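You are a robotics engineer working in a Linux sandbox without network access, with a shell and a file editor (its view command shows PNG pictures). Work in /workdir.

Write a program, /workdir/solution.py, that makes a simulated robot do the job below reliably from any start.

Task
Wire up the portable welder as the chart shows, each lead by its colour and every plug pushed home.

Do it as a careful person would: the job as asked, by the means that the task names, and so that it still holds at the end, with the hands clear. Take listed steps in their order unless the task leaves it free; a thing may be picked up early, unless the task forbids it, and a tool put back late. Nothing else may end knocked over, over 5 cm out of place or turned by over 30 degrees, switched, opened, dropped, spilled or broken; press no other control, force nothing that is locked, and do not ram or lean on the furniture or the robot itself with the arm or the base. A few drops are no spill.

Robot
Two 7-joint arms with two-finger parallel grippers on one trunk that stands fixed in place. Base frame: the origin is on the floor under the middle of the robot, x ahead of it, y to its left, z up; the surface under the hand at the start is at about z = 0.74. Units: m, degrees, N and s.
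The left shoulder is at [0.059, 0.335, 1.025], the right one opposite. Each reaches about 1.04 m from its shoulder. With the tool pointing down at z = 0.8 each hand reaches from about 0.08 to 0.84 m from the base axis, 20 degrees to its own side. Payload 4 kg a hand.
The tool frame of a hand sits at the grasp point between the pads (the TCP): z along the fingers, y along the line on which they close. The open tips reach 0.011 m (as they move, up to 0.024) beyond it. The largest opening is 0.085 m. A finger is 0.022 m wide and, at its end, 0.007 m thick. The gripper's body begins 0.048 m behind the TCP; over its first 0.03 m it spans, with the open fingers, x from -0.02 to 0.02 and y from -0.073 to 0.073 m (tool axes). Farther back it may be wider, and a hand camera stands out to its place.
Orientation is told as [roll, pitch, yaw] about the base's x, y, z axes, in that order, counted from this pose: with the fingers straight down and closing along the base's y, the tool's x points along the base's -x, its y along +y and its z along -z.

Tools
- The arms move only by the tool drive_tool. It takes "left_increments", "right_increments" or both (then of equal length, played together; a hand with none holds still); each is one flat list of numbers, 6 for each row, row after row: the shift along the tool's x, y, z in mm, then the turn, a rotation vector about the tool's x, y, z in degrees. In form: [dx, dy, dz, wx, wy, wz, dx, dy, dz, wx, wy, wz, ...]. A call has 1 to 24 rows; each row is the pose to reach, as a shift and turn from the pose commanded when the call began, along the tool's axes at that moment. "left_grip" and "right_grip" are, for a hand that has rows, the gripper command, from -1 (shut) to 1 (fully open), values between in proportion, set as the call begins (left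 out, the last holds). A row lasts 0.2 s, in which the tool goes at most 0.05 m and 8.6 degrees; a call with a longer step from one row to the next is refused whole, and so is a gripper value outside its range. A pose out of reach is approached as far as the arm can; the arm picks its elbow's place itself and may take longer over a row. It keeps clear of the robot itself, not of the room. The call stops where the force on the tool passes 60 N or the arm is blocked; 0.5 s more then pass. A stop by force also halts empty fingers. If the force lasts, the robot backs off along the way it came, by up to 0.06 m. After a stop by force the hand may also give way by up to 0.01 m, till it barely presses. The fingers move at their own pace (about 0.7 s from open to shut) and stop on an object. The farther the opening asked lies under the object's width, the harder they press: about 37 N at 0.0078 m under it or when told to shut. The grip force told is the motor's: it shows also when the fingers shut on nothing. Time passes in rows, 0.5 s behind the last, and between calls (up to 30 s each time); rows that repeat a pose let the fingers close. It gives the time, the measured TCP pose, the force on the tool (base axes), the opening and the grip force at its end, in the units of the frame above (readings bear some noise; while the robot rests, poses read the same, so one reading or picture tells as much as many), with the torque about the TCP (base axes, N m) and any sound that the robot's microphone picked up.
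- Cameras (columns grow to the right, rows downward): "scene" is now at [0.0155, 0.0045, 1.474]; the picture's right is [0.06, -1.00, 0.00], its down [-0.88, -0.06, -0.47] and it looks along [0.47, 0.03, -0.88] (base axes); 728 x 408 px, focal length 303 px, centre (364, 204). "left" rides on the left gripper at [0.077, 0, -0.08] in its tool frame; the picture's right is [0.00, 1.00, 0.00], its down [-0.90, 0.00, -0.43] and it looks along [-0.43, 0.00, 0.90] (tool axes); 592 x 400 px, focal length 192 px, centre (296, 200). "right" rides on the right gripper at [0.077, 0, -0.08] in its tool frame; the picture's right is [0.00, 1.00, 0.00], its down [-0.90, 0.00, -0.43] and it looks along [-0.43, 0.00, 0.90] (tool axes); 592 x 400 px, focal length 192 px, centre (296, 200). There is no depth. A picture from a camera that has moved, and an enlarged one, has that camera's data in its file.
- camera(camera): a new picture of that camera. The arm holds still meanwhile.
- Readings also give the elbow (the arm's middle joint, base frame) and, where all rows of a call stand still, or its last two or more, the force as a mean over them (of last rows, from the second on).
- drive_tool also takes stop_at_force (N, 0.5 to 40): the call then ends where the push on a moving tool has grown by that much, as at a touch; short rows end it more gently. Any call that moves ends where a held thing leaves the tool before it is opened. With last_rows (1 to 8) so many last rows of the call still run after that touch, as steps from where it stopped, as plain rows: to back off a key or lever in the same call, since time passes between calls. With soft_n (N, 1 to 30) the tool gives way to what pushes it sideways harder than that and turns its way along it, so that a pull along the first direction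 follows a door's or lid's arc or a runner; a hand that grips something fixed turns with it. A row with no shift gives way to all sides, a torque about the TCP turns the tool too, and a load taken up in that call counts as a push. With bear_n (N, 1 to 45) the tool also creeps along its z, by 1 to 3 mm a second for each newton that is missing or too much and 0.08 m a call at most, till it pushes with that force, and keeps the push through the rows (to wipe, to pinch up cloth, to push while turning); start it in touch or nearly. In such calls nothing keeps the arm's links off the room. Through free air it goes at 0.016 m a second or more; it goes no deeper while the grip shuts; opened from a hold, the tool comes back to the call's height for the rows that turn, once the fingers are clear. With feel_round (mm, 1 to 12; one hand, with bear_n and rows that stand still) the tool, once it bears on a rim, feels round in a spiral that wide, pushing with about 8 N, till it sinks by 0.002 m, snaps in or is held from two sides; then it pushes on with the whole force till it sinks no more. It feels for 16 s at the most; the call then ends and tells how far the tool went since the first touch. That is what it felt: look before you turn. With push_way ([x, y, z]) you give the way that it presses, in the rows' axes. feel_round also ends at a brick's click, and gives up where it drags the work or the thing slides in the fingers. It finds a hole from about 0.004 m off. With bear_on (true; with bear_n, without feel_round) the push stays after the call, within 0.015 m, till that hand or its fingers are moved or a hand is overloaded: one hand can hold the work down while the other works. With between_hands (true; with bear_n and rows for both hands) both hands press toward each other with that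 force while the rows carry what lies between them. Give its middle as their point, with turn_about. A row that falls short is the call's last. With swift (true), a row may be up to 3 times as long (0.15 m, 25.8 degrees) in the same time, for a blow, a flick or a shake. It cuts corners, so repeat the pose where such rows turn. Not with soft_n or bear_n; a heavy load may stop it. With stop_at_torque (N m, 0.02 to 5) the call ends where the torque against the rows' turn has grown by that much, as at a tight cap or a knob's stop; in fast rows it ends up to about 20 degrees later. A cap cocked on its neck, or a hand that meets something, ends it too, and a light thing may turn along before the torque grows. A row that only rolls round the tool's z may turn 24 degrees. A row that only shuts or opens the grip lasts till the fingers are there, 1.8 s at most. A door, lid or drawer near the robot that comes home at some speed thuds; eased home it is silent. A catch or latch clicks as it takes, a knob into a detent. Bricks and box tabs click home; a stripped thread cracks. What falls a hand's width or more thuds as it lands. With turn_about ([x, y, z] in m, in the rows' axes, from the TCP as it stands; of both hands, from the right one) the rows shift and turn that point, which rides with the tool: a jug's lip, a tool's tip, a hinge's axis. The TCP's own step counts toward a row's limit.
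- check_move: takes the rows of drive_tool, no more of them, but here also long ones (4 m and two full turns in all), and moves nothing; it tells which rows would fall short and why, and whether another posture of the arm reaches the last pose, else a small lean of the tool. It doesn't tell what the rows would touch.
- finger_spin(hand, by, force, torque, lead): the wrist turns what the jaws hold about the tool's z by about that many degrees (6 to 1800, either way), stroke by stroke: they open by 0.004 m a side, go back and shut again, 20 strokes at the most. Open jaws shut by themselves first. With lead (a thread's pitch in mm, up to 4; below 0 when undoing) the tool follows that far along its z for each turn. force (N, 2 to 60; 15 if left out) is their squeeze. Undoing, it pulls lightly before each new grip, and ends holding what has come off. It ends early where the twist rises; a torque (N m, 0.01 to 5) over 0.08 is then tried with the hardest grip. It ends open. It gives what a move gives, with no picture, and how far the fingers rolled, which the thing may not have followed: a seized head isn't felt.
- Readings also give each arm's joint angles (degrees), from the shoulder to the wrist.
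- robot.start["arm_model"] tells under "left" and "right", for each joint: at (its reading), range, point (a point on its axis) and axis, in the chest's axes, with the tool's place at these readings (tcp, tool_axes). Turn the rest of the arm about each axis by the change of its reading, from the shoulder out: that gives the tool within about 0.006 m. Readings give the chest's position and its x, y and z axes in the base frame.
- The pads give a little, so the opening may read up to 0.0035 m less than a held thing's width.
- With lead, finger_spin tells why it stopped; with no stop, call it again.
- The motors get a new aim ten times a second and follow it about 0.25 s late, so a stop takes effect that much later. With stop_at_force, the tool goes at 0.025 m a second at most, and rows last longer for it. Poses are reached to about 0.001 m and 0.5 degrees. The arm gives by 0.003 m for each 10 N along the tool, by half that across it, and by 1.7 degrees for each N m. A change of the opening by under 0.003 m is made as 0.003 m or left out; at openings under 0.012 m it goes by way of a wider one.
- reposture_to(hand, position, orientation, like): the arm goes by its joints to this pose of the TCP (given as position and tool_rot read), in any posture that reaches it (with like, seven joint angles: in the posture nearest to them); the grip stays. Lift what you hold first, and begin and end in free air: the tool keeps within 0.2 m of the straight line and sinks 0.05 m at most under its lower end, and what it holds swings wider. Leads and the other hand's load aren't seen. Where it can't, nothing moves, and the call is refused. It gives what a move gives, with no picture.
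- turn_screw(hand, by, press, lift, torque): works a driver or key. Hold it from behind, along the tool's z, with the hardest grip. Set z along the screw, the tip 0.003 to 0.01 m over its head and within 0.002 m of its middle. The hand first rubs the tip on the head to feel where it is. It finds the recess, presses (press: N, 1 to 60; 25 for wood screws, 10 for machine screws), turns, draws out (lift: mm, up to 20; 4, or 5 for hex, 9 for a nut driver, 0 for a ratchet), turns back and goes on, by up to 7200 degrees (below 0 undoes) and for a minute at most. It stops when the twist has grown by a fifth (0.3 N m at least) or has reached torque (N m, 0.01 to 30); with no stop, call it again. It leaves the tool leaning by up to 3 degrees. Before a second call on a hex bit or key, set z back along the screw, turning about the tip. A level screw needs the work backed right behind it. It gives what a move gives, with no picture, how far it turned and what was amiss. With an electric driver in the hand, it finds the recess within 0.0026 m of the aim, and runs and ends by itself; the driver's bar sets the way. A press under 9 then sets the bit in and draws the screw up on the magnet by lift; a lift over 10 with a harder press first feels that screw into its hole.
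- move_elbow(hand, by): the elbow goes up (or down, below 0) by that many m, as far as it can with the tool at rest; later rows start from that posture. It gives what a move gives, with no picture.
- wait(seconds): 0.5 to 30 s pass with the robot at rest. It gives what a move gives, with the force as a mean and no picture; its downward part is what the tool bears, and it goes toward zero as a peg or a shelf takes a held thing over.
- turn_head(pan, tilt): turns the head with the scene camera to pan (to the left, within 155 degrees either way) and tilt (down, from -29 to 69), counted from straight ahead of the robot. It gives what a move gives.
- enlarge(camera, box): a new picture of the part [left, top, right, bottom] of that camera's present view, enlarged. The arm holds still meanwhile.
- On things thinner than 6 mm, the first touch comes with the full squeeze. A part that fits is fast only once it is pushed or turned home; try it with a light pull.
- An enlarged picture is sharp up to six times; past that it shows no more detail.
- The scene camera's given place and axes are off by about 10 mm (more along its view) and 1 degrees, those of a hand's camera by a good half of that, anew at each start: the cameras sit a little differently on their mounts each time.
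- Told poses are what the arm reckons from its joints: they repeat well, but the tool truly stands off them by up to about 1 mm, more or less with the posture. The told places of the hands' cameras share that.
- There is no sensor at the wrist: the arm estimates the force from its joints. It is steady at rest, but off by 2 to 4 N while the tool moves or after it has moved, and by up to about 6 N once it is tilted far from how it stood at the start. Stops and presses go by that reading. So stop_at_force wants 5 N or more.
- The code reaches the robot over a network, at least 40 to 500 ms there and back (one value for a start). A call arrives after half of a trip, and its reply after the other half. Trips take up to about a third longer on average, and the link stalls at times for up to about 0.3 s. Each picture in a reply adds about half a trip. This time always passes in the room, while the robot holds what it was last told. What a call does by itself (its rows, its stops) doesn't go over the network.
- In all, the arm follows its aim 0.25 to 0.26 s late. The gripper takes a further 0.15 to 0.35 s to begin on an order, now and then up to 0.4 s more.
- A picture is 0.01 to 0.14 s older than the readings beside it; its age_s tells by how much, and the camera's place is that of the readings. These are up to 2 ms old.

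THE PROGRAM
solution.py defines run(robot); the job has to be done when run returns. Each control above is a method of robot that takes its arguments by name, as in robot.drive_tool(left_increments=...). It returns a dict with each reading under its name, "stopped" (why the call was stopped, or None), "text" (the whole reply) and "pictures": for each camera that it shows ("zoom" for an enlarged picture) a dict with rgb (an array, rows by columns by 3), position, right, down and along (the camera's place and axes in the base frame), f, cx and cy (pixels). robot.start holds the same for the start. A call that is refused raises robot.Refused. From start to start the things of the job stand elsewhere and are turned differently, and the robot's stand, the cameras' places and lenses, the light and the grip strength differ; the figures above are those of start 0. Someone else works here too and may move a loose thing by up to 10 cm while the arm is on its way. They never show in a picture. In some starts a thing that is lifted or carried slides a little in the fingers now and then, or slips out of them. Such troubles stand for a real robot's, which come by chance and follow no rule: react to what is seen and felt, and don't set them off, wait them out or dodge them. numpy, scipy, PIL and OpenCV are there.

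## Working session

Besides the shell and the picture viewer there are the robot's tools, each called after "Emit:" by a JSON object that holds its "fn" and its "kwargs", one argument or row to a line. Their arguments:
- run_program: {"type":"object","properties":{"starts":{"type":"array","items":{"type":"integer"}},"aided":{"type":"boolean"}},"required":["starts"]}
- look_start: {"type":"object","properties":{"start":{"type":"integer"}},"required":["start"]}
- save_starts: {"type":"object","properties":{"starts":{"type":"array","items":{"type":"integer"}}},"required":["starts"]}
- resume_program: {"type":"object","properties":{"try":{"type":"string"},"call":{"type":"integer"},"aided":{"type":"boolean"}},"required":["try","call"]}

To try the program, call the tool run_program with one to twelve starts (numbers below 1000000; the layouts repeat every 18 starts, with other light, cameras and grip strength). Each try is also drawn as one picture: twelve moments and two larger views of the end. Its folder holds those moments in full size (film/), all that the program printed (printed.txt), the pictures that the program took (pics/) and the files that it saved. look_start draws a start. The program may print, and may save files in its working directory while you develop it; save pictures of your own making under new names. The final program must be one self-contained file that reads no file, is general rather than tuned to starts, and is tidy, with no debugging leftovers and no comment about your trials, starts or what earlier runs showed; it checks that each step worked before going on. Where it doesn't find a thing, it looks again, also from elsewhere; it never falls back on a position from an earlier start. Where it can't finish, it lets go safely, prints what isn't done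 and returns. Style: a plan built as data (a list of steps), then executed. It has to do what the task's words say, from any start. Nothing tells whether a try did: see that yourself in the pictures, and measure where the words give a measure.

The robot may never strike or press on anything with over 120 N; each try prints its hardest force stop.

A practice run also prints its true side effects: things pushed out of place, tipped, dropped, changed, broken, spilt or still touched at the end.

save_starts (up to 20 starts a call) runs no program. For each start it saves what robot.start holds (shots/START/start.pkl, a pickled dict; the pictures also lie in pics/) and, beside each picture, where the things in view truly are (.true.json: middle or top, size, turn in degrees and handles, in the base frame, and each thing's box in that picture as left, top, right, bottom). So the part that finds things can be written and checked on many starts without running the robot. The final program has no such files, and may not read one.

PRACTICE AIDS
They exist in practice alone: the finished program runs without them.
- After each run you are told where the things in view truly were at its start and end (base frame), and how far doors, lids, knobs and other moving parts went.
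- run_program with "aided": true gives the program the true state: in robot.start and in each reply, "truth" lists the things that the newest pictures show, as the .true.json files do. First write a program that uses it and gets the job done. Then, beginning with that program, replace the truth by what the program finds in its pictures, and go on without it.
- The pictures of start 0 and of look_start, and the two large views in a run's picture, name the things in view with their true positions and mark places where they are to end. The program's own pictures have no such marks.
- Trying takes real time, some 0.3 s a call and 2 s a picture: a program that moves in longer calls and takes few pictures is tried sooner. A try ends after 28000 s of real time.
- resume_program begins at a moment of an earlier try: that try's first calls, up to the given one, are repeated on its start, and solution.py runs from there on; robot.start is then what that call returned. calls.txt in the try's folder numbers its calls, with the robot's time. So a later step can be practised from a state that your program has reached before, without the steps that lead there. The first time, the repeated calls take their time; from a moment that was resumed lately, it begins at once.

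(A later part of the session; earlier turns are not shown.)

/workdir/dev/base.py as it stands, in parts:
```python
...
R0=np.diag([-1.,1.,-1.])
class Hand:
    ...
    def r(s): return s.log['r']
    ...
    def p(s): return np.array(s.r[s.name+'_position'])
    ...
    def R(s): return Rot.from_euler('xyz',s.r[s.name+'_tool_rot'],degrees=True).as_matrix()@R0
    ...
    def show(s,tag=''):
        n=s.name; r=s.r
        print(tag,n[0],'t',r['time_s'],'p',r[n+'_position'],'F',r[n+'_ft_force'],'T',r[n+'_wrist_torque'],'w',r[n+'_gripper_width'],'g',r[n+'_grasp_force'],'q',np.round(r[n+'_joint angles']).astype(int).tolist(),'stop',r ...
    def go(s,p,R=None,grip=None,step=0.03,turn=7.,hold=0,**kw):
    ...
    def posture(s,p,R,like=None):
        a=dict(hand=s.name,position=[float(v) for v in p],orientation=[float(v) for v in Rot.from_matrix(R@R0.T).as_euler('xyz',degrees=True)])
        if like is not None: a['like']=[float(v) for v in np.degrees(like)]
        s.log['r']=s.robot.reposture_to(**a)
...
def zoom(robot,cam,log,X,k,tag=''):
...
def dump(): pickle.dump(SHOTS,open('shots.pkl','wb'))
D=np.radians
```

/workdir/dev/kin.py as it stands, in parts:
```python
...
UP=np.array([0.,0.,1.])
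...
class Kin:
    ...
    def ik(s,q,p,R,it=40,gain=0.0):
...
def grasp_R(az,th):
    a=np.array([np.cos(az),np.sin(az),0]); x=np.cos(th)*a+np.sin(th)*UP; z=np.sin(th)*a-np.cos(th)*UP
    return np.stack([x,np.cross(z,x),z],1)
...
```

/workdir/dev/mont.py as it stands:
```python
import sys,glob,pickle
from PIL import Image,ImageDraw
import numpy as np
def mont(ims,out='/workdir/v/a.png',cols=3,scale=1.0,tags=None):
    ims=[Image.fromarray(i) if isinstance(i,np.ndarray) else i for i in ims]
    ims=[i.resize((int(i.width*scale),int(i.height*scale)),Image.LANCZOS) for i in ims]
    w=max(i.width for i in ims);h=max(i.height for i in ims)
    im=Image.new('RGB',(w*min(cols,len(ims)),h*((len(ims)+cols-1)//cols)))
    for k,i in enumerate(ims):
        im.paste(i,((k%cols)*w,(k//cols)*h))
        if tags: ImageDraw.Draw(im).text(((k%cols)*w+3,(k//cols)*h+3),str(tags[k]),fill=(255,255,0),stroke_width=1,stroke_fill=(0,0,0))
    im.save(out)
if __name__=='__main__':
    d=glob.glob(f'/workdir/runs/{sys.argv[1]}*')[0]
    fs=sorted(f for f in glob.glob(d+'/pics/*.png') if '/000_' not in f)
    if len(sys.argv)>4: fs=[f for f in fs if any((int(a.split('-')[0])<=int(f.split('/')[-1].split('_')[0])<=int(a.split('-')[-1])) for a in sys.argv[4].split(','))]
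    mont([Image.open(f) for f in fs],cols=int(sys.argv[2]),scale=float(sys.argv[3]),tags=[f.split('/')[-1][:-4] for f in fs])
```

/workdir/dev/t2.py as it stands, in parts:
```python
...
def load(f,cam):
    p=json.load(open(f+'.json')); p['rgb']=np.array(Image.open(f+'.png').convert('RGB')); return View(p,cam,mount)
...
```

View /workdir/v/a.png

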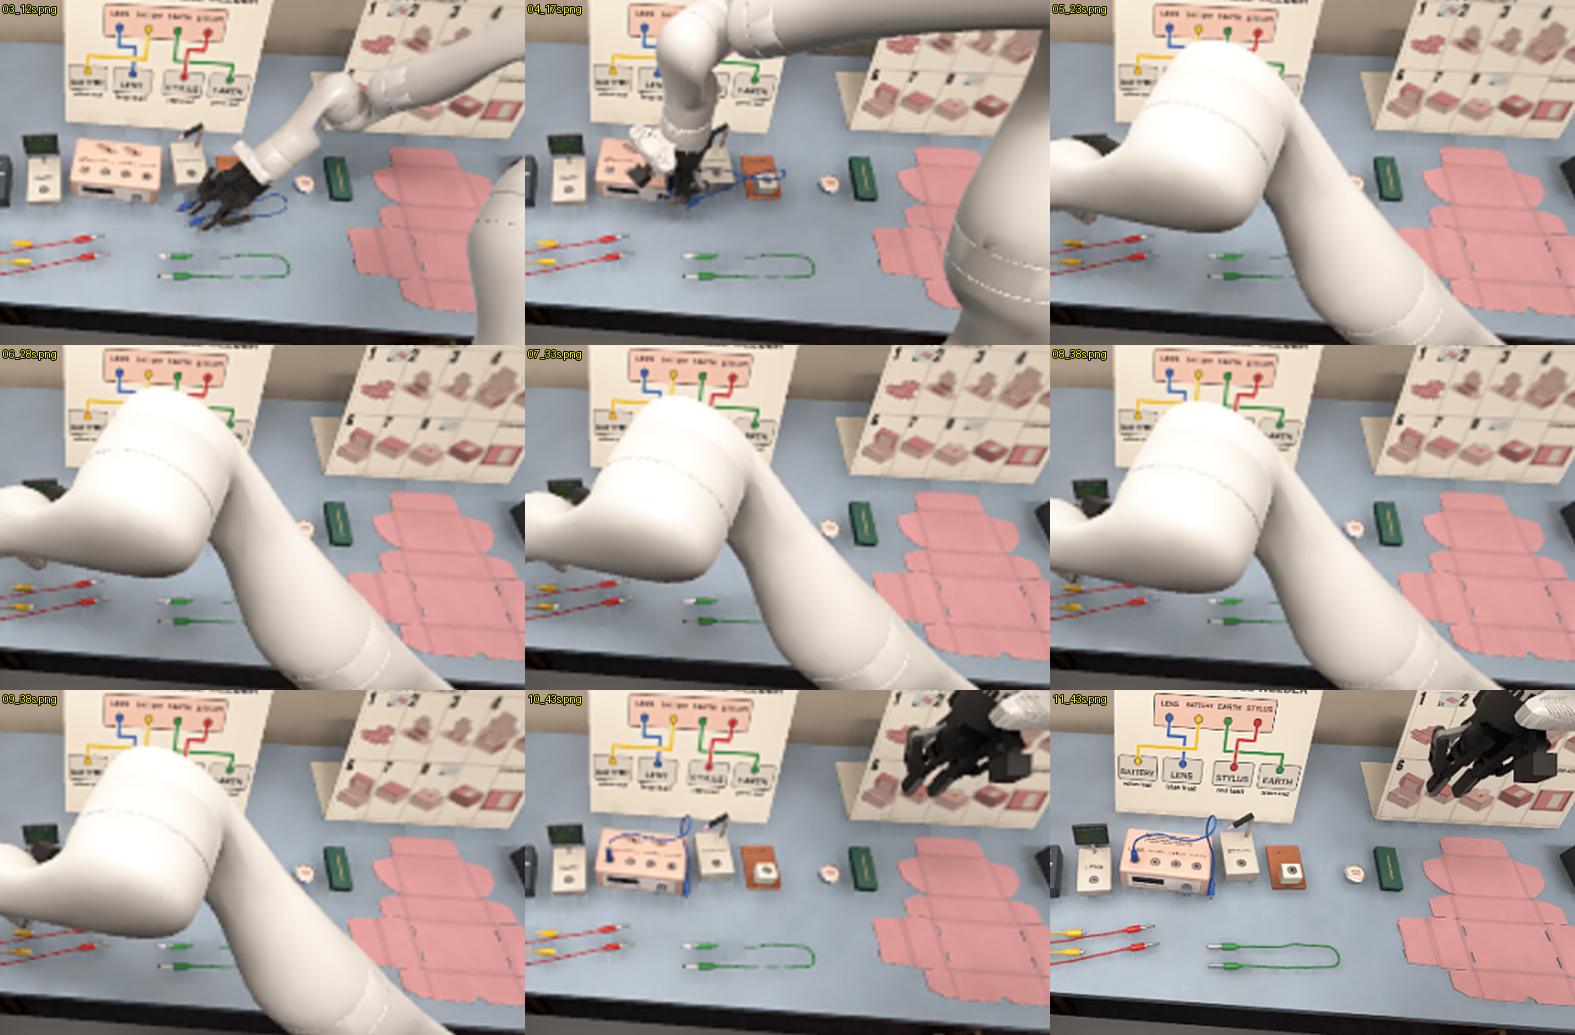

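```bash
cd /workdir/dev && cat >> kin.py <<'EOF'
def hold_R(a,y,phi):
    """tool axes for pin direction a, closing direction y, pin at phi from tool z toward tool x"""
    y=y-a*(y@a); y=y/np.linalg.norm(y); n=np.cross(y,a)
    return np.stack([np.sin(phi)*a+np.cos(phi)*n,y,np.cos(phi)*a-np.sin(phi)*n],1)
def flat(az): return np.array([np.cos(az),np.sin(az),0.])
def pick_R(a,phi):
    y=np.cross(a,UP)*np.sign(-phi); R=hold_R(a,y,phi)
    return R if R[2,2]<0 else hold_R(a,-y,phi)
def plug_R(az,phi):
    y=flat(az+np.pi/2); R=hold_R(-UP,y,phi)
    return R if R[:,2]@flat(az)<0 else hold_R(-UP,-y,phi)
EOF
cat > map2.py <<'EOF'
import pickle,sys
from kin import *
st=pickle.load(open('../shots/0/start.pkl','rb'))
k=Kin(st['arm_model']['left'],np.array(st['chest position']))
rng=np.random.default_rng(0)
def best(p,R):
    q0=np.radians(np.c_[rng.uniform(-90,90,60),rng.uniform(0,70,60),rng.uniform(-90,90,60),rng.uniform(60,130,60),rng.uniform(-90,90,60),rng.uniform(20,90,60),rng.uniform(-170,170,60)])
    q,e,P=k.ik(q0,p,R,40,0.2)
    m=np.degrees(np.minimum(q-k.lo,k.hi-q).min(1)); ok=(e<2e-3)&(P[:,3,2]>1.0)
    if not ok.any(): return -1,None
    i=np.argmax(np.where(ok,m,-1)); return m[i],np.degrees(q[i]).round()
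phi=np.radians(-70)
azs=range(-180,180,30)
print('az      ',' '.join(f'{a:4d}' for a in azs))
for x in (0.26,0.40):
  for y in (-0.3,-0.15,0,0.15,0.3):
    print(f'G {x:.2f} {y:5}',' '.join(f'{best(np.array([x,y,0.766]),pick_R(flat(np.radians(a)),phi))[0]:4.0f}' for a in azs))
azs=range(120,241,15)
print('az      ',' '.join(f'{a:4d}' for a in azs))
for phi in np.radians([-70,-90]):
 for x in (0.43,0.56):
  for y in (-0.35,-0.25,-0.14,0,0.08,0.18):
    print(f'I {x} {y:5}',' '.join(f'{best(np.array([x,y,0.81]),plug_R(np.radians(a),phi))[0]:4.0f}' for a in azs),best(np.array([x,y,0.81]),plug_R(np.pi,phi))[1])
EOF
time python3 map2.py
```

```text
az       -180 -150 -120  -90  -60  -30    0   30   60   90  120  150
G 0.26  -0.3   34   55   69   62   63   69   59   39   -1   -1   -1   -1
G 0.26 -0.15   60   55   43   35   34   39   49   60   53   43   41   47
G 0.26     0   41   31   21   12    9   12   20   30   40   47   49   47
G 0.26  0.15   22   15    6   -1   -1   -1   -1    4   14   21   25   26
G 0.26   0.3   13   11    5   -1   -1   -1   -1   -1   -1    2    9   13
G 0.40  -0.3   -1   22   49   62   57   60   47   16   -1   -1   -1   -1
G 0.40 -0.15   42   59   62   52   47   50   58   66   48   34   27   30
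G 0.40     0   57   54   42   32   26   25   32   42   53   57   50   49
G 0.40  0.15   47   40   31   21   12    8   11   20   30   39   46   49
G 0.40   0.3   40   37   30   21   11    3    1    5   14   24   33   38
az        120  135  150  165  180  195  210  225  240
I 0.43 -0.35   49   53   59   53   39   -1   -1   -1   -1 [  95.   86.   43.   40.   31.   61. -108.]
I 0.43 -0.25   33   35   43   55   55   44   -1   -1   -1 [  89.   71.   12.   73. -106.  -62.   41.]
I 0.43 -0.14   18   17   23   34   46   51   45   21   -1 [ 83.  63.   4.  98. -89. -65.  20.]
I 0.43     0    5   -1    1   10   22   36   47   49   31 [ -63.  -86. -116.  123.  -38.   -8.  -60.]
I 0.43  0.08    2   -1   -1   -1    8   22   36   47   46 [ -68.  -86. -121.  136.  -25.  -26.  -75.]
I 0.43  0.18    6   -1   -1   -1   -1    5   18   32   44 None
I 0.56 -0.35   58   58   55   50   23   -1   -1   -1   -1 [  81.   91.   45.   25. -151.  -59.   81.]
I 0.56 -0.25   49   48   53   58   53   36   -1   -1   -1 [  86.   77.   37.   65.   55.   41. -125.]
I 0.56 -0.14   36   32   35   42   55   53   45   -1   -1 [ 67.  65.   1.  90. -77. -61.  26.]
I 0.56     0   26   19   17   21   31   44   48   49   28 [ -81.  -91. -108.  113.    9.  -16. -103.]
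I 0.56  0.08   25   15   10   12   20   32   44   49   44 [ -90.  -85. -117.  125.  -13.  -34.  -75.]
I 0.56  0.18   28   15    6    3    8   17   31   44   50 [   7.   75.  -36.  137.  153.  109. -160.]
I 0.43 -0.35   42   45   45   41   -1   -1   -1   -1   -1 None
I 0.43 -0.25   35   37   46   43   42   28   -1   -1   -1 [ 89.  83.  11.  66. -94. -80.  32.]
I 0.43 -0.14   23   20   29   39   46   39   31   -1   -1 [ 96.  79.  20.  92. -95. -71.  11.]
I 0.43     0   13   -1   -1   17   30   42   42   36   15 [ -69.  -90. -137.  115.  -94.  -43.  -15.]
I 0.43  0.08   12   -1   -1    7   17   30   42   38   32 [ -74.  -92. -144.  128.  -80.  -51.  -37.]
I 0.43  0.18   16   -1   -1   -1   -1   14   27   39   37 None
I 0.56 -0.35   46   46   44   38   -1   -1   -1   -1   -1 None
I 0.56 -0.25   45   43   47   46   41   -1   -1   -1   -1 [ 74.  85.   5.  58. -80. -76.  35.]
I 0.56 -0.14   40   32   37   46   47   40   27   -1   -1 [ 80.  80.  19.  85. -81. -68.  12.]
I 0.56     0   32   25   21   26   36   45   40   35   -1 [ -91.  -88. -137.  108.  -73.  -50.  -22.]
I 0.56  0.08   31   21   12   17   26   36   46   40   29 [ 62.  79.  11. 120. -58. -90. -22.]
I 0.56  0.18   35   22   14   -1   14   25   36   44   39 [ 61.  88.  23. 131. -53. -93. -44.]
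real	0m7.611s
user	0m7.543s
sys	0m0.080s
```

```bash
cd /workdir/dev && cat > e3.py <<'EOF'
def look_R(p,target,roll_az):
    """tool axes so that the hand camera at about p looks at target"""
    d=np.array(target)-p; d/=np.linalg.norm(d); y=np.cross(d,flat(roll_az)); y/=np.linalg.norm(y); x=np.cross(y,d)
    return np.stack([x,y,d],1)
def run(robot):
    log={'r':robot.start}; H=Hand(robot,'left',log); O=Hand(robot,'right',log)
    S=np.array([0.4868,-0.2498,0.780])
    O.go([0.50,-0.45,1.05])
    a=flat(D(93.5)); phi=D(-70); R=pick_R(a,phi)
    c=np.array([0.318,-0.110,0.747])-0.010*a; corner=np.array([0.011,0,0.024])
    # lowest pad corner
    cs=np.array([[0.011,0,0.024],[-0.011,0,0.024]]); low=(cs@R.T)[:,2].min()
    g=c-0.004*a; P=g-R@np.array([0,0,0.016]); P[2]=0.741-low
    H.go(P+[0,0,0.15],R,grip=0.032); H.show('above')
    H.go(P+[0,0,0.03],R); H.show('pre'); zoom(robot,'left',log,c,3,'pre')
    H.go(P,R); H.show('down')
    H.go(P,R,grip=0.0,hold=5); H.show('closed'); zoom(robot,'left',log,c,3,'closed')
    pg,Rg=H.p,H.R
    front=Rg.T@(c+0.014*a-pg); ax=Rg.T@a; print(front,ax)
    H.go(P+[0,0,0.08],R); H.show('lift'); zoom(robot,'scene',log,[0.4,-0.15,0.8],2.5,'lift')
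    Ri=plug_R(D(168),phi); Pi=S-Ri@front
    H.go(Pi+[-0.08,0.02,0.06],Ri); H.show('mid'); zoom(robot,'right',log,[0.42,-0.22,0.8],2,'mid')
    H.go(Pi+[0,0,0.036],Ri); H.show('hover'); H.go(Pi+[0,0,0.036],Ri); H.show('hover')
    zoom(robot,'left',log,S+[0,0,0.03],3,'hover'); zoom(robot,'scene',log,S,3,'hover'); zoom(robot,'right',log,S+[0,0,0.03],5,'hover')
    for k in range(20):
        H.go([Pi[0],Pi[1],Pi[2]+0.030-0.0025*k],Ri,hold=2); H.show(f'z {(H.p[2]-Pi[2])*1000:.1f}')
        if H.r['left_ft_force'][2]>30 or 'heard' in H.r['text']: break
    zoom(robot,'left',log,S+[0,0,0.02],3,'in'); zoom(robot,'right',log,S+[0,0,0.03],5,'in')
    H.go(H.p+[0,0,0.001],Ri,hold=2); H.show('relax')
    H.go(H.p+[0,0,0.003],Ri,hold=2); H.show('pull')
    H.go(H.p,Ri,grip=0.028,hold=5); H.show('open')
    H.go(H.p-Ri[:,2]*0.08,Ri); zoom(robot,'left',log,S+[0,0,0.02],2,'out')
    H.go([0.35,0.0,1.05],pick_R(flat(D(90)),-np.pi/2)); H.show(); H.go([0.45,0.38,1.08],pick_R(flat(D(60)),-np.pi/2));H.show()
    zoom(robot,'scene',log,[0.42,-0.15,0.78],2.5,'end'); zoom(robot,'right',log,[0.42,-0.22,0.8],2,'end')
    dump()
EOF
cat kin.py base.py e3.py > ../solution.py
```

```text
(no output)
```

Emit:
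{"fn": "run_program", "kwargs": {
  "starts": [0]
}}

```text
start 0: the program ran to its end; ended at 54 s after 39 calls; force stops 0; side effects: none; picture: runs/006_start0/film.png
truly, at the start (base frame, m): yellow lead middle [0.295, 0.31, 0.744]; yellow plug middle [0.285, 0.187, 0.747], turned 66.0 degrees; yellow plug middle [0.326, 0.19, 0.747], turned -172.0 degrees; blue lead middle [0.445, -0.263, 0.743]; blue plug middle [0.398, -0.156, 0.747], turned -146.0 degrees; blue plug middle [0.433, -0.137, 0.747], turned -142.0 degrees; red lead middle [0.293, 0.185, 0.743]; red plug middle [0.307, 0.05, 0.747], turned -77.0 degrees; red plug middle [0.346, 0.062, 0.747], turned -2.0 degrees; green lead middle [0.308, -0.245, 0.743]; green plug middle [0.278, -0.114, 0.747], turned -10.0 degrees; green plug middle [0.318, -0.11, 0.747], turned -5.0 degrees; stylus stand middle [0.527, -0.141, 0.797], turned -83.0 degrees; lens stand middle [0.471, 0.169, 0.795], turned -83.0 degrees; battery pack middle [0.455, 0.277, 0.765], turned -84.0 degrees; earth block middle [0.516, -0.248, 0.76], turned -86.0 degrees
truly, at the end (base frame, m): yellow lead middle [0.295, 0.31, 0.744]; yellow plug middle [0.285, 0.187, 0.747], turned 66.0 degrees; yellow plug middle [0.326, 0.19, 0.747], turned -172.0 degrees; blue lead middle [0.445, -0.263, 0.743]; blue plug middle [0.398, -0.156, 0.747], turned -145.0 degrees; blue plug middle [0.433, -0.137, 0.747], turned -144.0 degrees; red lead middle [0.293, 0.185, 0.743]; red plug middle [0.307, 0.05, 0.747], turned -77.0 degrees; red plug middle [0.346, 0.062, 0.747], turned -2.0 degrees; green lead middle [0.45, -0.3, 0.784]; green plug middle [0.326, -0.182, 0.747], turned -137.0 degrees; green plug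 middle [0.487, -0.25, 0.784], turned 169.0 degrees; green box middle [0.525, -0.47, 0.749], turned -2.0 degrees; round tin middle [0.505, -0.395, 0.748], turned -90.0 degrees; battery pack middle [0.455, 0.277, 0.765], turned -84.0 degrees; pink mailer left lid wing middle [0.525, -0.582, 0.741], turned to 0.0 degrees (shut 90.0, open 0.0)
truly, parts that move: pink mailer left lid wing turns from 90 (shut) to 0 (open) degrees: 0 at the start, 0 to 0 on the way, 0 at the end
t 23.3 p [0.4676, -0.246, 0.8334] F [-1.6, -1.4, -1.0] T [-0.2, 0.34, 0.57] w 0.014 g 37.0 q [73, 64, -6, 87, 105, 65, -148] stop None []
z 27.8 l t 24.6 p [0.4677, -0.246, 0.831] F [-1.0, -1.2, -0.2] T [-0.18, 0.42, 0.54] w 0.014 g 36.5 q [73, 64, -6, 87, 105, 65, -148] stop None []
z 25.4 l t 26.0 p [0.4673, -0.2458, 0.8286] F [-3.2, -3.0, -1.3] T [-0.29, 0.22, 0.46] w 0.014 g 36.8 q [73, 64, -6, 87, 106, 65, -149] stop None []
z 22.7 l t 27.3 p [0.4676, -0.2456, 0.8259] F [-3.6, -3.7, 0.2] T [-0.28, 0.31, 0.59] w 0.014 g 36.6 q [73, 65, -6, 87, 106, 65, -149] stop None []
z 20.3 l t 28.6 p [0.4679, -0.2456, 0.8235] F [-1.2, -3.5, -0.1] T [-0.23, 0.12, 0.86] w 0.014 g 36.8 q [73, 65, -6, 86, 106, 65, -149] stop None []
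z 19.0 l t 29.9 p [0.4679, -0.2459, 0.8222] F [-0.9, -2.8, 2.5] T [-0.2, 0.16, 0.82] w 0.014 g 36.5 q [73, 65, -6, 86, 106, 65, -149] stop None []
z 17.6 l t 31.2 p [0.4678, -0.2456, 0.8208] F [-0.9, -2.7, 5.1] T [-0.26, 0.05, 0.73] w 0.014 g 36.5 q [73, 65, -6, 87, 106, 65, -149] stop None []
z 12.2 l t 32.4 p [0.4675, -0.2457, 0.8154] F [-0.9, -1.1, 5.7] T [-0.26, 0.23, 0.52] w 0.014 g 36.6 q [73, 66, -6, 86, 106, 65, -150] stop None []
z 11.5 l t 33.7 p [0.4674, -0.2455, 0.8147] F [-1.4, -1.3, 7.1] T [-0.22, 0.23, 0.59] w 0.014 g 36.6 q [73, 66, -6, 86, 106, 65, -150] stop None []
z 10.3 l t 35.1 p [0.4674, -0.2458, 0.8135] F [-2.3, 0.8, 12.0] T [-0.12, 0.39, 0.55] w 0.014 g 37.2 q [73, 66, -6, 86, 106, 65, -150] stop None []
z 9.5 l t 36.4 p [0.4678, -0.246, 0.8127] F [-4.8, 4.6, 16.3] T [-0.24, -0.03, 0.36] w 0.014 g 37.1 q [73, 66, -6, 86, 106, 65, -150] stop None []
z -0.6 l t 37.7 p [0.4678, -0.2459, 0.8026] F [-3.6, -0.4, 12.0] T [-0.36, 0.34, 0.58] w 0.014 g 36.7 q [73, 67, -6, 86, 107, 65, -151] stop None ['heard: snap']
relax l t 39.5 p [0.4678, -0.2459, 0.8026] F [-3.6, -0.3, 11.9] T [-0.35, 0.35, 0.57] w 0.014 g 36.5 q [73, 67, -6, 86, 107, 65, -151] stop None []
pull l t 40.8 p [0.4678, -0.246, 0.8027] F [-2.5, -0.9, 7.9] T [-0.36, 0.39, 0.57] w 0.014 g 36.5 q [73, 67, -6, 86, 107, 64, -150] stop None []
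open l t 43.1 p [0.4673, -0.2442, 0.7982] F [-3.2, -0.4, 2.8] T [-0.29, 0.02, 0.82] w 0.0284 g 0.0 q [73, 68, -6, 85, 106, 65, -150] stop None []
 l t 49.3 p [0.3488, -0.0008, 1.0506] F [-0.8, -1.5, -2.6] T [0.04, -0.18, -0.02] w 0.0284 g 0.0 q [10, 32, -66, 82, 29, 85, 15] stop None []
 l t 53.0 p [0.449, 0.3805, 1.0808] F [-0.4, 0.0, -1.7] T [-0.27, -0.17, -0.1] w 0.0284 g 0.1 q [-58, 38, -92, 86, 38, 94, 88] stop None []
```

```bash
cd /workdir/dev; head -22 ../runs/006_start0/printed.txt | cut -c1-200; python3 mont.py 006 4 0.65
```

```text
above l t 6.3 p [0.3185, -0.1291, 0.918] F [-1.6, -0.4, -0.6] T [0.03, 0.12, 0.03] w 0.0317 g 0.0 q [65, 50, 1, 56, 7, 93, 21] stop None []
pre l t 8.0 p [0.3194, -0.1299, 0.7967] F [-1.4, -0.9, -0.2] T [-0.02, -0.06, 0.09] w 0.0317 g 0.1 q [66, 58, 2, 63, 6, 78, 20] stop None []
down l t 9.1 p [0.3196, -0.1296, 0.7684] F [-2.0, -0.8, 0.0] T [0.0, -0.09, 0.02] w 0.0317 g 0.1 q [66, 60, 2, 64, 6, 75, 19] stop None []
closed l t 11.0 p [0.3192, -0.1292, 0.7667] F [-2.3, -1.3, 0.8] T [0.01, -0.17, 0.17] w 0.014 g 36.7 q [66, 60, 2, 64, 6, 74, 20] stop None []
[-1.50981848e-02  6.61867343e-05  2.64595920e-02] [-0.93969119  0.00174533  0.34201962]
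lift l t 12.5 p [0.3188, -0.1295, 0.8473] F [-2.0, -1.4, -0.8] T [0.21, -0.23, -0.11] w 0.014 g 36.6 q [65, 54, 1, 61, 6, 83, 20] stop None []
mid l t 18.8 p [0.3875, -0.2248, 0.8635] F [-0.9, -0.4, -2.0] T [-0.24, 0.39, 0.19] w 0.014 g 37.1 q [79, 58, -9, 95, 100, 71, -151] stop None []
hover l t 20.3 p [0.4683, -0.2466, 0.8379] F [-1.3, -0.8, -2.5] T [-0.44, 0.12, 0.32] w 0.014 g 37.1 q [73, 63, -6, 87, 105, 64, -147] stop None []
hover l t 21.2 p [0.4669, -0.2448, 0.8399] F [-1.7, -0.7, -2.7] T [-0.29, -0.06, 0.32] w 0.014 g 36.7 q [73, 63, -6, 88, 105, 65, -148] stop None []
z 30.2 l t 23.3 p [0.4676, -0.246, 0.8334] F [-1.6, -1.4, -1.0] T [-0.2, 0.34, 0.57] w 0.014 g 37.0 q [73, 64, -6, 87, 105, 65, -148] stop None []
z 27.8 l t 24.6 p [0.4677, -0.246, 0.831] F [-1.0, -1.2, -0.2] T [-0.18, 0.42, 0.54] w 0.014 g 36.5 q [73, 64, -6, 87, 105, 65, -148] stop None []
z 25.4 l t 26.0 p [0.4673, -0.2458, 0.8286] F [-3.2, -3.0, -1.3] T [-0.29, 0.22, 0.46] w 0.014 g 36.8 q [73, 64, -6, 87, 106, 65, -149] stop None []
z 22.7 l t 27.3 p [0.4676, -0.2456, 0.8259] F [-3.6, -3.7, 0.2] T [-0.28, 0.31, 0.59] w 0.014 g 36.6 q [73, 65, -6, 87, 106, 65, -149] stop None []
z 20.3 l t 28.6 p [0.4679, -0.2456, 0.8235] F [-1.2, -3.5, -0.1] T [-0.23, 0.12, 0.86] w 0.014 g 36.8 q [73, 65, -6, 86, 106, 65, -149] stop None []
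z 19.0 l t 29.9 p [0.4679, -0.2459, 0.8222] F [-0.9, -2.8, 2.5] T [-0.2, 0.16, 0.82] w 0.014 g 36.5 q [73, 65, -6, 86, 106, 65, -149] stop None []
z 17.6 l t 31.2 p [0.4678, -0.2456, 0.8208] F [-0.9, -2.7, 5.1] T [-0.26, 0.05, 0.73] w 0.014 g 36.5 q [73, 65, -6, 87, 106, 65, -149] stop None []
z 12.2 l t 32.4 p [0.4675, -0.2457, 0.8154] F [-0.9, -1.1, 5.7] T [-0.26, 0.23, 0.52] w 0.014 g 36.6 q [73, 66, -6, 86, 106, 65, -150] stop None []
z 11.5 l t 33.7 p [0.4674, -0.2455, 0.8147] F [-1.4, -1.3, 7.1] T [-0.22, 0.23, 0.59] w 0.014 g 36.6 q [73, 66, -6, 86, 106, 65, -150] stop None []
z 10.3 l t 35.1 p [0.4674, -0.2458, 0.8135] F [-2.3, 0.8, 12.0] T [-0.12, 0.39, 0.55] w 0.014 g 37.2 q [73, 66, -6, 86, 106, 65, -150] stop None []
z 9.5 l t 36.4 p [0.4678, -0.246, 0.8127] F [-4.8, 4.6, 16.3] T [-0.24, -0.03, 0.36] w 0.014 g 37.1 q [73, 66, -6, 86, 106, 65, -150] stop None []
z -0.6 l t 37.7 p [0.4678, -0.2459, 0.8026] F [-3.6, -0.4, 12.0] T [-0.36, 0.34, 0.58] w 0.014 g 36.7 q [73, 67, -6, 86, 107, 65, -151] stop None ['heard: snap']
relax l t 39.5 p [0.4678, -0.2459, 0.8026] F [-3.6, -0.3, 11.9] T [-0.35, 0.35, 0.57] w 0.014 g 36.5 q [73, 67, -6, 86, 107, 65, -151] stop None []
```

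View /workdir/v/a.png

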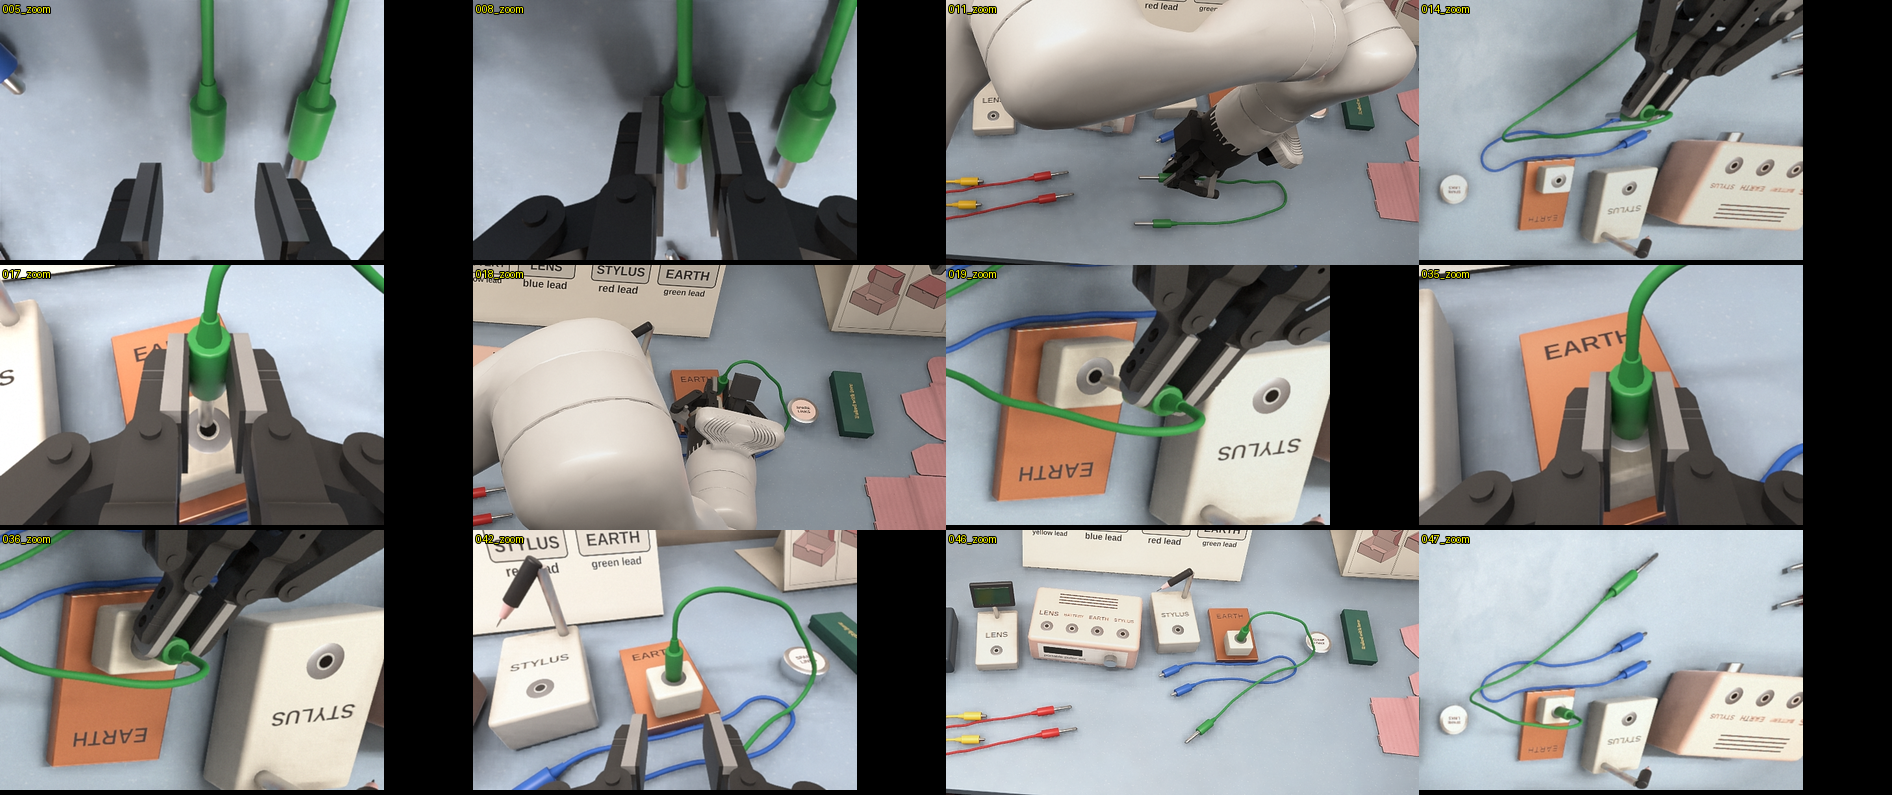

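```bash
cd /workdir/dev && cat > e4.py <<'EOF'
def run(robot):
    log={'r':robot.start}; H=Hand(robot,'left',log); O=Hand(robot,'right',log)
    # gripper photos
    H.go([0.40,0.10,1.0],R0,grip=0.030,hold=2)
    def aim(cam,target):
        d=np.array(target)-cam; d/=np.linalg.norm(d); y=np.cross(d,UP); y/=np.linalg.norm(y); dn=np.cross(d,y)
        C=np.stack([y,dn,d],1); M=np.array([[0,1,0],[-.902,0,-.431],[-.431,0,.902]]).T; R=C@M.T
        return cam-R@np.array([0.077,0,-0.08]),R
    p,R=aim(np.array([0.40,-0.20,1.10]),[0.40,0.10,1.08])
    O.go([0.42,-0.2,1.0],grasp_R(D(100),0)); O.go([0.42,-0.2,1.0],grasp_R(D(180),0)); O.go([0.42,-0.2,1.0],grasp_R(D(-100),0)) if 0 else None
    p,R=aim(np.array([0.40,-0.20,1.10]),[0.40,0.10,1.08])
    try: O.posture(p,R)
    except robot.Refused as e: print(e)
    O.show('obs')
    zoom(robot,'right',log,[0.40,0.10,1.08],1.4,'grip')
    H.go([0.40,0.10,1.0],grasp_R(D(-90),0),hold=2); zoom(robot,'right',log,[0.40,0.10,1.08],1.4,'grip')
    H.go([0.40,0.10,1.0],grasp_R(D(-90),0),grip=0.014,hold=5); zoom(robot,'right',log,[0.40,0.10,1.03],3,'grip')
    try: O.posture([0.40,-0.55,1.05],grasp_R(D(90),0),D([-50,25,-30,85,10,80,90])); O.show('park')
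    except robot.Refused as e: print(e); O.go([0.45,-0.5,1.1])
    S=np.array([0.4868,-0.2498,0.780])
    a=flat(D(93.5)); phi=D(-70); R=pick_R(a,phi)
    c=np.array([0.318,-0.110,0.747])-0.010*a
    cs=np.array([[0.011,0,0.024],[-0.011,0,0.024]]); low=(cs@R.T)[:,2].min()
    g=c-0.004*a; P=g-R@np.array([0,0,0.016]); P[2]=0.741-low
    H.go(P+[0,0,0.15],R,grip=0.032,hold=2); H.go(P,R,hold=2); H.go(P,R,grip=0.0,hold=5); H.show('closed')
    pg,Rg=H.p,H.R
    front=Rg.T@(c+0.014*a-pg)
    H.go(P+[0,0,0.08],R,hold=2)
    Ri=plug_R(D(168),phi); Pi=S-Ri@front
    H.go(Pi+[-0.08,0.02,0.06],Ri,hold=2); H.show('mid'); zoom(robot,'left',log,S+[0,0,0.03],2,'mid')
    tip=front+0.03*(Rg.T@a)
    for off,tilt in [((0,0),(0,0)),((1,0),(0,0)),((2,0),(0,0)),((3,0),(0,0)),((-1,0),(0,0)),((-2,0),(0,0)),((-3,0),(0,0)),((0,1),(0,0)),((0,2),(0,0)),((0,3),(0,0)),((0,-1),(0,0)),((0,-2),(0,0)),((0,-3),(0,0)),((0,0),(0,3)),((0,0),(0,-3)),((0,0),(3,0)),((0,0),(0,6)),((0,0),(6,0))]:
        Rk=Rot.from_rotvec(D([*tilt,0])).as_matrix()@Ri; Pk=S+np.r_[off,0]/1000-Rk@tip
        H.go(Pk+[0,0,0.008],Rk,hold=2); H.go(Pk+[0,0,0.004],Rk,hold=2); f0=np.array(H.r['left_ft_force']); e=H.p-Pk
        zoom(robot,'left',log,H.p+H.R@front,5,'hover')
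        H.go(Pk+[0,0,-0.016],Rk,step=0.002,stop_at_force=10,hold=2)
        print(off,tilt,'err',(e*1000).round(1),'end',((H.p-Pk)*1000).round(1),'dF',(np.array(H.r['left_ft_force'])-f0).round(1),bool(H.r['stopped']),'heard' in H.r['text'])
        H.go(H.p*[1,1,0]+[0,0,Pk[2]+0.008],Rk,hold=2,step=0.005)
    dump()
EOF
cat kin.py base.py e4.py > ../solution.py
```

```text
(no output)
```

Emit:
{"fn": "run_program", "kwargs": {
  "starts": [0]
}}

```text
start 0: the program ran to its end; ended at 161 s after 106 calls; force stops 0; side effects: pw green lead b is still touched; picture: runs/007_start0/film.png
truly, at the start (base frame, m): yellow lead middle [0.295, 0.31, 0.744]; yellow plug middle [0.285, 0.187, 0.747], turned 66.0 degrees; yellow plug middle [0.326, 0.19, 0.747], turned -172.0 degrees; blue lead middle [0.445, -0.263, 0.743]; blue plug middle [0.398, -0.156, 0.747], turned -146.0 degrees; blue plug middle [0.433, -0.137, 0.747], turned -142.0 degrees; red lead middle [0.293, 0.185, 0.743]; red plug middle [0.307, 0.05, 0.747], turned -77.0 degrees; red plug middle [0.346, 0.062, 0.747], turned -2.0 degrees; green lead middle [0.308, -0.245, 0.743]; green plug middle [0.278, -0.114, 0.747], turned -10.0 degrees; green plug middle [0.318, -0.11, 0.747], turned -5.0 degrees; stylus stand middle [0.527, -0.141, 0.797], turned -83.0 degrees; lens stand middle [0.471, 0.169, 0.795], turned -83.0 degrees; battery pack middle [0.455, 0.277, 0.765], turned -84.0 degrees; earth block middle [0.516, -0.248, 0.76], turned -86.0 degrees
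truly, at the end (base frame, m): yellow lead middle [0.295, 0.31, 0.744]; yellow plug middle [0.285, 0.187, 0.747], turned 66.0 degrees; yellow plug middle [0.326, 0.19, 0.747], turned -172.0 degrees; blue lead middle [0.445, -0.263, 0.743]; blue plug middle [0.398, -0.156, 0.747], turned -146.0 degrees; blue plug middle [0.433, -0.137, 0.747], turned -144.0 degrees; red lead middle [0.293, 0.185, 0.743]; red plug middle [0.307, 0.05, 0.747], turned -77.0 degrees; red plug middle [0.346, 0.062, 0.747], turned -2.0 degrees; green lead middle [0.457, -0.299, 0.789]; green plug middle [0.326, -0.179, 0.747], turned -136.0 degrees; green plug middle [0.483, -0.252, 0.823], turned 170.0 degrees; earth block middle [0.517, -0.247, 0.76], turned -86.0 degrees; stylus stand middle [0.527, -0.141, 0.797], turned -83.0 degrees; round tin middle [0.505, -0.395, 0.748], turned -90.0 degrees; green box middle [0.525, -0.47, 0.749], turned -2.0 degrees
truly, parts that move: pink mailer left outer wall turns from 90 (shut) to 0 (open) degrees: -0 at the start, -0 to -0 on the way, -0 at the end
it found no way there; nothing moved
obs r t 8.5 p [0.4201, -0.2, 0.9999] F [-1.8, 2.1, -0.3] T [-0.42, -0.35, 0.03] w 0.0853 g 0.1 q [-11, 17, -40, 100, 12, 67, 148] stop None []
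park r t 18.2 p [0.3998, -0.5502, 1.0497] F [2.0, 2.1, 0.5] T [-0.16, 0.34, 0.06] w 0.0853 g 0.0 q [-62, 18, -39, 89, 11, 77, 112] stop None []
closed l t 25.0 p [0.3194, -0.13, 0.7671] F [-0.7, -1.8, -0.5] T [0.01, 0.2, 0.3] w 0.014 g 36.7 q [58, 62, -16, 63, 21, 77, 10] stop None []
mid l t 32.4 p [0.3868, -0.2255, 0.8641] F [-1.6, -0.8, -2.0] T [-0.19, 0.27, 0.37] w 0.014 g 36.5 q [83, 58, -4, 96, 98, 67, -151] stop None []
(0, 0) (0, 0) err [-0.7  0.6  4. ] end [  0.5  -0.8 -12.3] dF [-2.7  0.5  6.5] False False
(1, 0) (0, 0) err [-0.4  0.1  4.5] end [ -0.2  -0.9 -11.9] dF [-1.9  1.2  5.7] False False
(2, 0) (0, 0) err [1.  0.  3.9] end [ -0.7  -0.2 -11.8] dF [-1.8  0.7  6.7] False False
(3, 0) (0, 0) err [-0.9 -0.1  4.3] end [ -0.4  -0.8 -10.1] dF [-4.   1.9  8.2] False False
(-1, 0) (0, 0) err [-0.3  0.2  3.4] end [ 0.2 -1.  -1.1] dF [ 0.7  0.5 -0.5] True False
(-2, 0) (0, 0) err [0.6 0.1 4.6] end [ 0.4  0.1 -0.9] dF [ 1.5 -0.1  1.6] True False
(-3, 0) (0, 0) err [-0.   0.1  4.1] end [ 1.6 -0.4 -1.2] dF [ 0.3 -1.   2.6] True False
(0, 1) (0, 0) err [-0.1  0.8  4.4] end [-0.1  0.  -1.4] dF [ 0.7  1.4 -0.5] True False
(0, 2) (0, 0) err [-0.   0.3  3.5] end [ 0.6  0.1 -1.6] dF [0.  0.2 0.7] True False
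(0, 3) (0, 0) err [ 0.3 -0.1  3.3] end [ 0.5 -0.9 -1.8] dF [-0.3 -1.4  1.7] True False
(0, -1) (0, 0) err [-0.1 -0.1  4.4] end [ 0.9 -0.3 -2. ] dF [ 0.9  0.3 -0.5] True False
(0, -2) (0, 0) err [0.2 0.7 4.3] end [ 0.8 -0.2 -1.9] dF [0.6 0.2 2. ] True False
(0, -3) (0, 0) err [-0.3 -0.2  3.5] end [-0.  -0.5 -1.9] dF [-0.2  0.8  1. ] True False
(0, 0) (0, 3) err [ 0.5 -0.5  3.9] end [ 0.1 -0.6 -2.6] dF [-1.   2.7  0.1] True False
(0, 0) (0, -3) err [-0.   0.6  3.8] end [ 0.3 -0.8 -1.4] dF [-1.   0.8  2. ] True False
(0, 0) (3, 0) err [ 0.8 -0.1  3.8] end [ 0.5 -0.8 -2.5] dF [ 0.3  0.1 -1.6] True False
(0, 0) (0, 6) err [-0.5 -0.2  3.8] end [-0.1 -0.2 -3.3] dF [-0.2  2.   2. ] True False
(0, 0) (6, 0) err [-0.9 -0.1  4.6] end [-0.  -0.4 -2.5] dF [-1.5  1.5  2.4] True False
```

```bash
cd /workdir/dev; head -8 ../runs/007_start0/printed.txt | cut -c1-250; python3 -c "
from mont import *
S=pickle.load(open('../runs/007_start0/shots.pkl','rb'))
mont([s['rgb'] for s in S[:5]+S[-1:]],cols=3)"
```

```text
it found no way there; nothing moved
obs r t 8.5 p [0.4201, -0.2, 0.9999] F [-1.8, 2.1, -0.3] T [-0.42, -0.35, 0.03] w 0.0853 g 0.1 q [-11, 17, -40, 100, 12, 67, 148] stop None []
park r t 18.2 p [0.3998, -0.5502, 1.0497] F [2.0, 2.1, 0.5] T [-0.16, 0.34, 0.06] w 0.0853 g 0.0 q [-62, 18, -39, 89, 11, 77, 112] stop None []
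closed l t 25.0 p [0.3194, -0.13, 0.7671] F [-0.7, -1.8, -0.5] T [0.01, 0.2, 0.3] w 0.014 g 36.7 q [58, 62, -16, 63, 21, 77, 10] stop None []
mid l t 32.4 p [0.3868, -0.2255, 0.8641] F [-1.6, -0.8, -2.0] T [-0.19, 0.27, 0.37] w 0.014 g 36.5 q [83, 58, -4, 96, 98, 67, -151] stop None []
(0, 0) (0, 0) err [-0.7  0.6  4. ] end [  0.5  -0.8 -12.3] dF [-2.7  0.5  6.5] False False
(1, 0) (0, 0) err [-0.4  0.1  4.5] end [ -0.2  -0.9 -11.9] dF [-1.9  1.2  5.7] False False
(2, 0) (0, 0) err [1.  0.  3.9] end [ -0.7  -0.2 -11.8] dF [-1.8  0.7  6.7] False False
```

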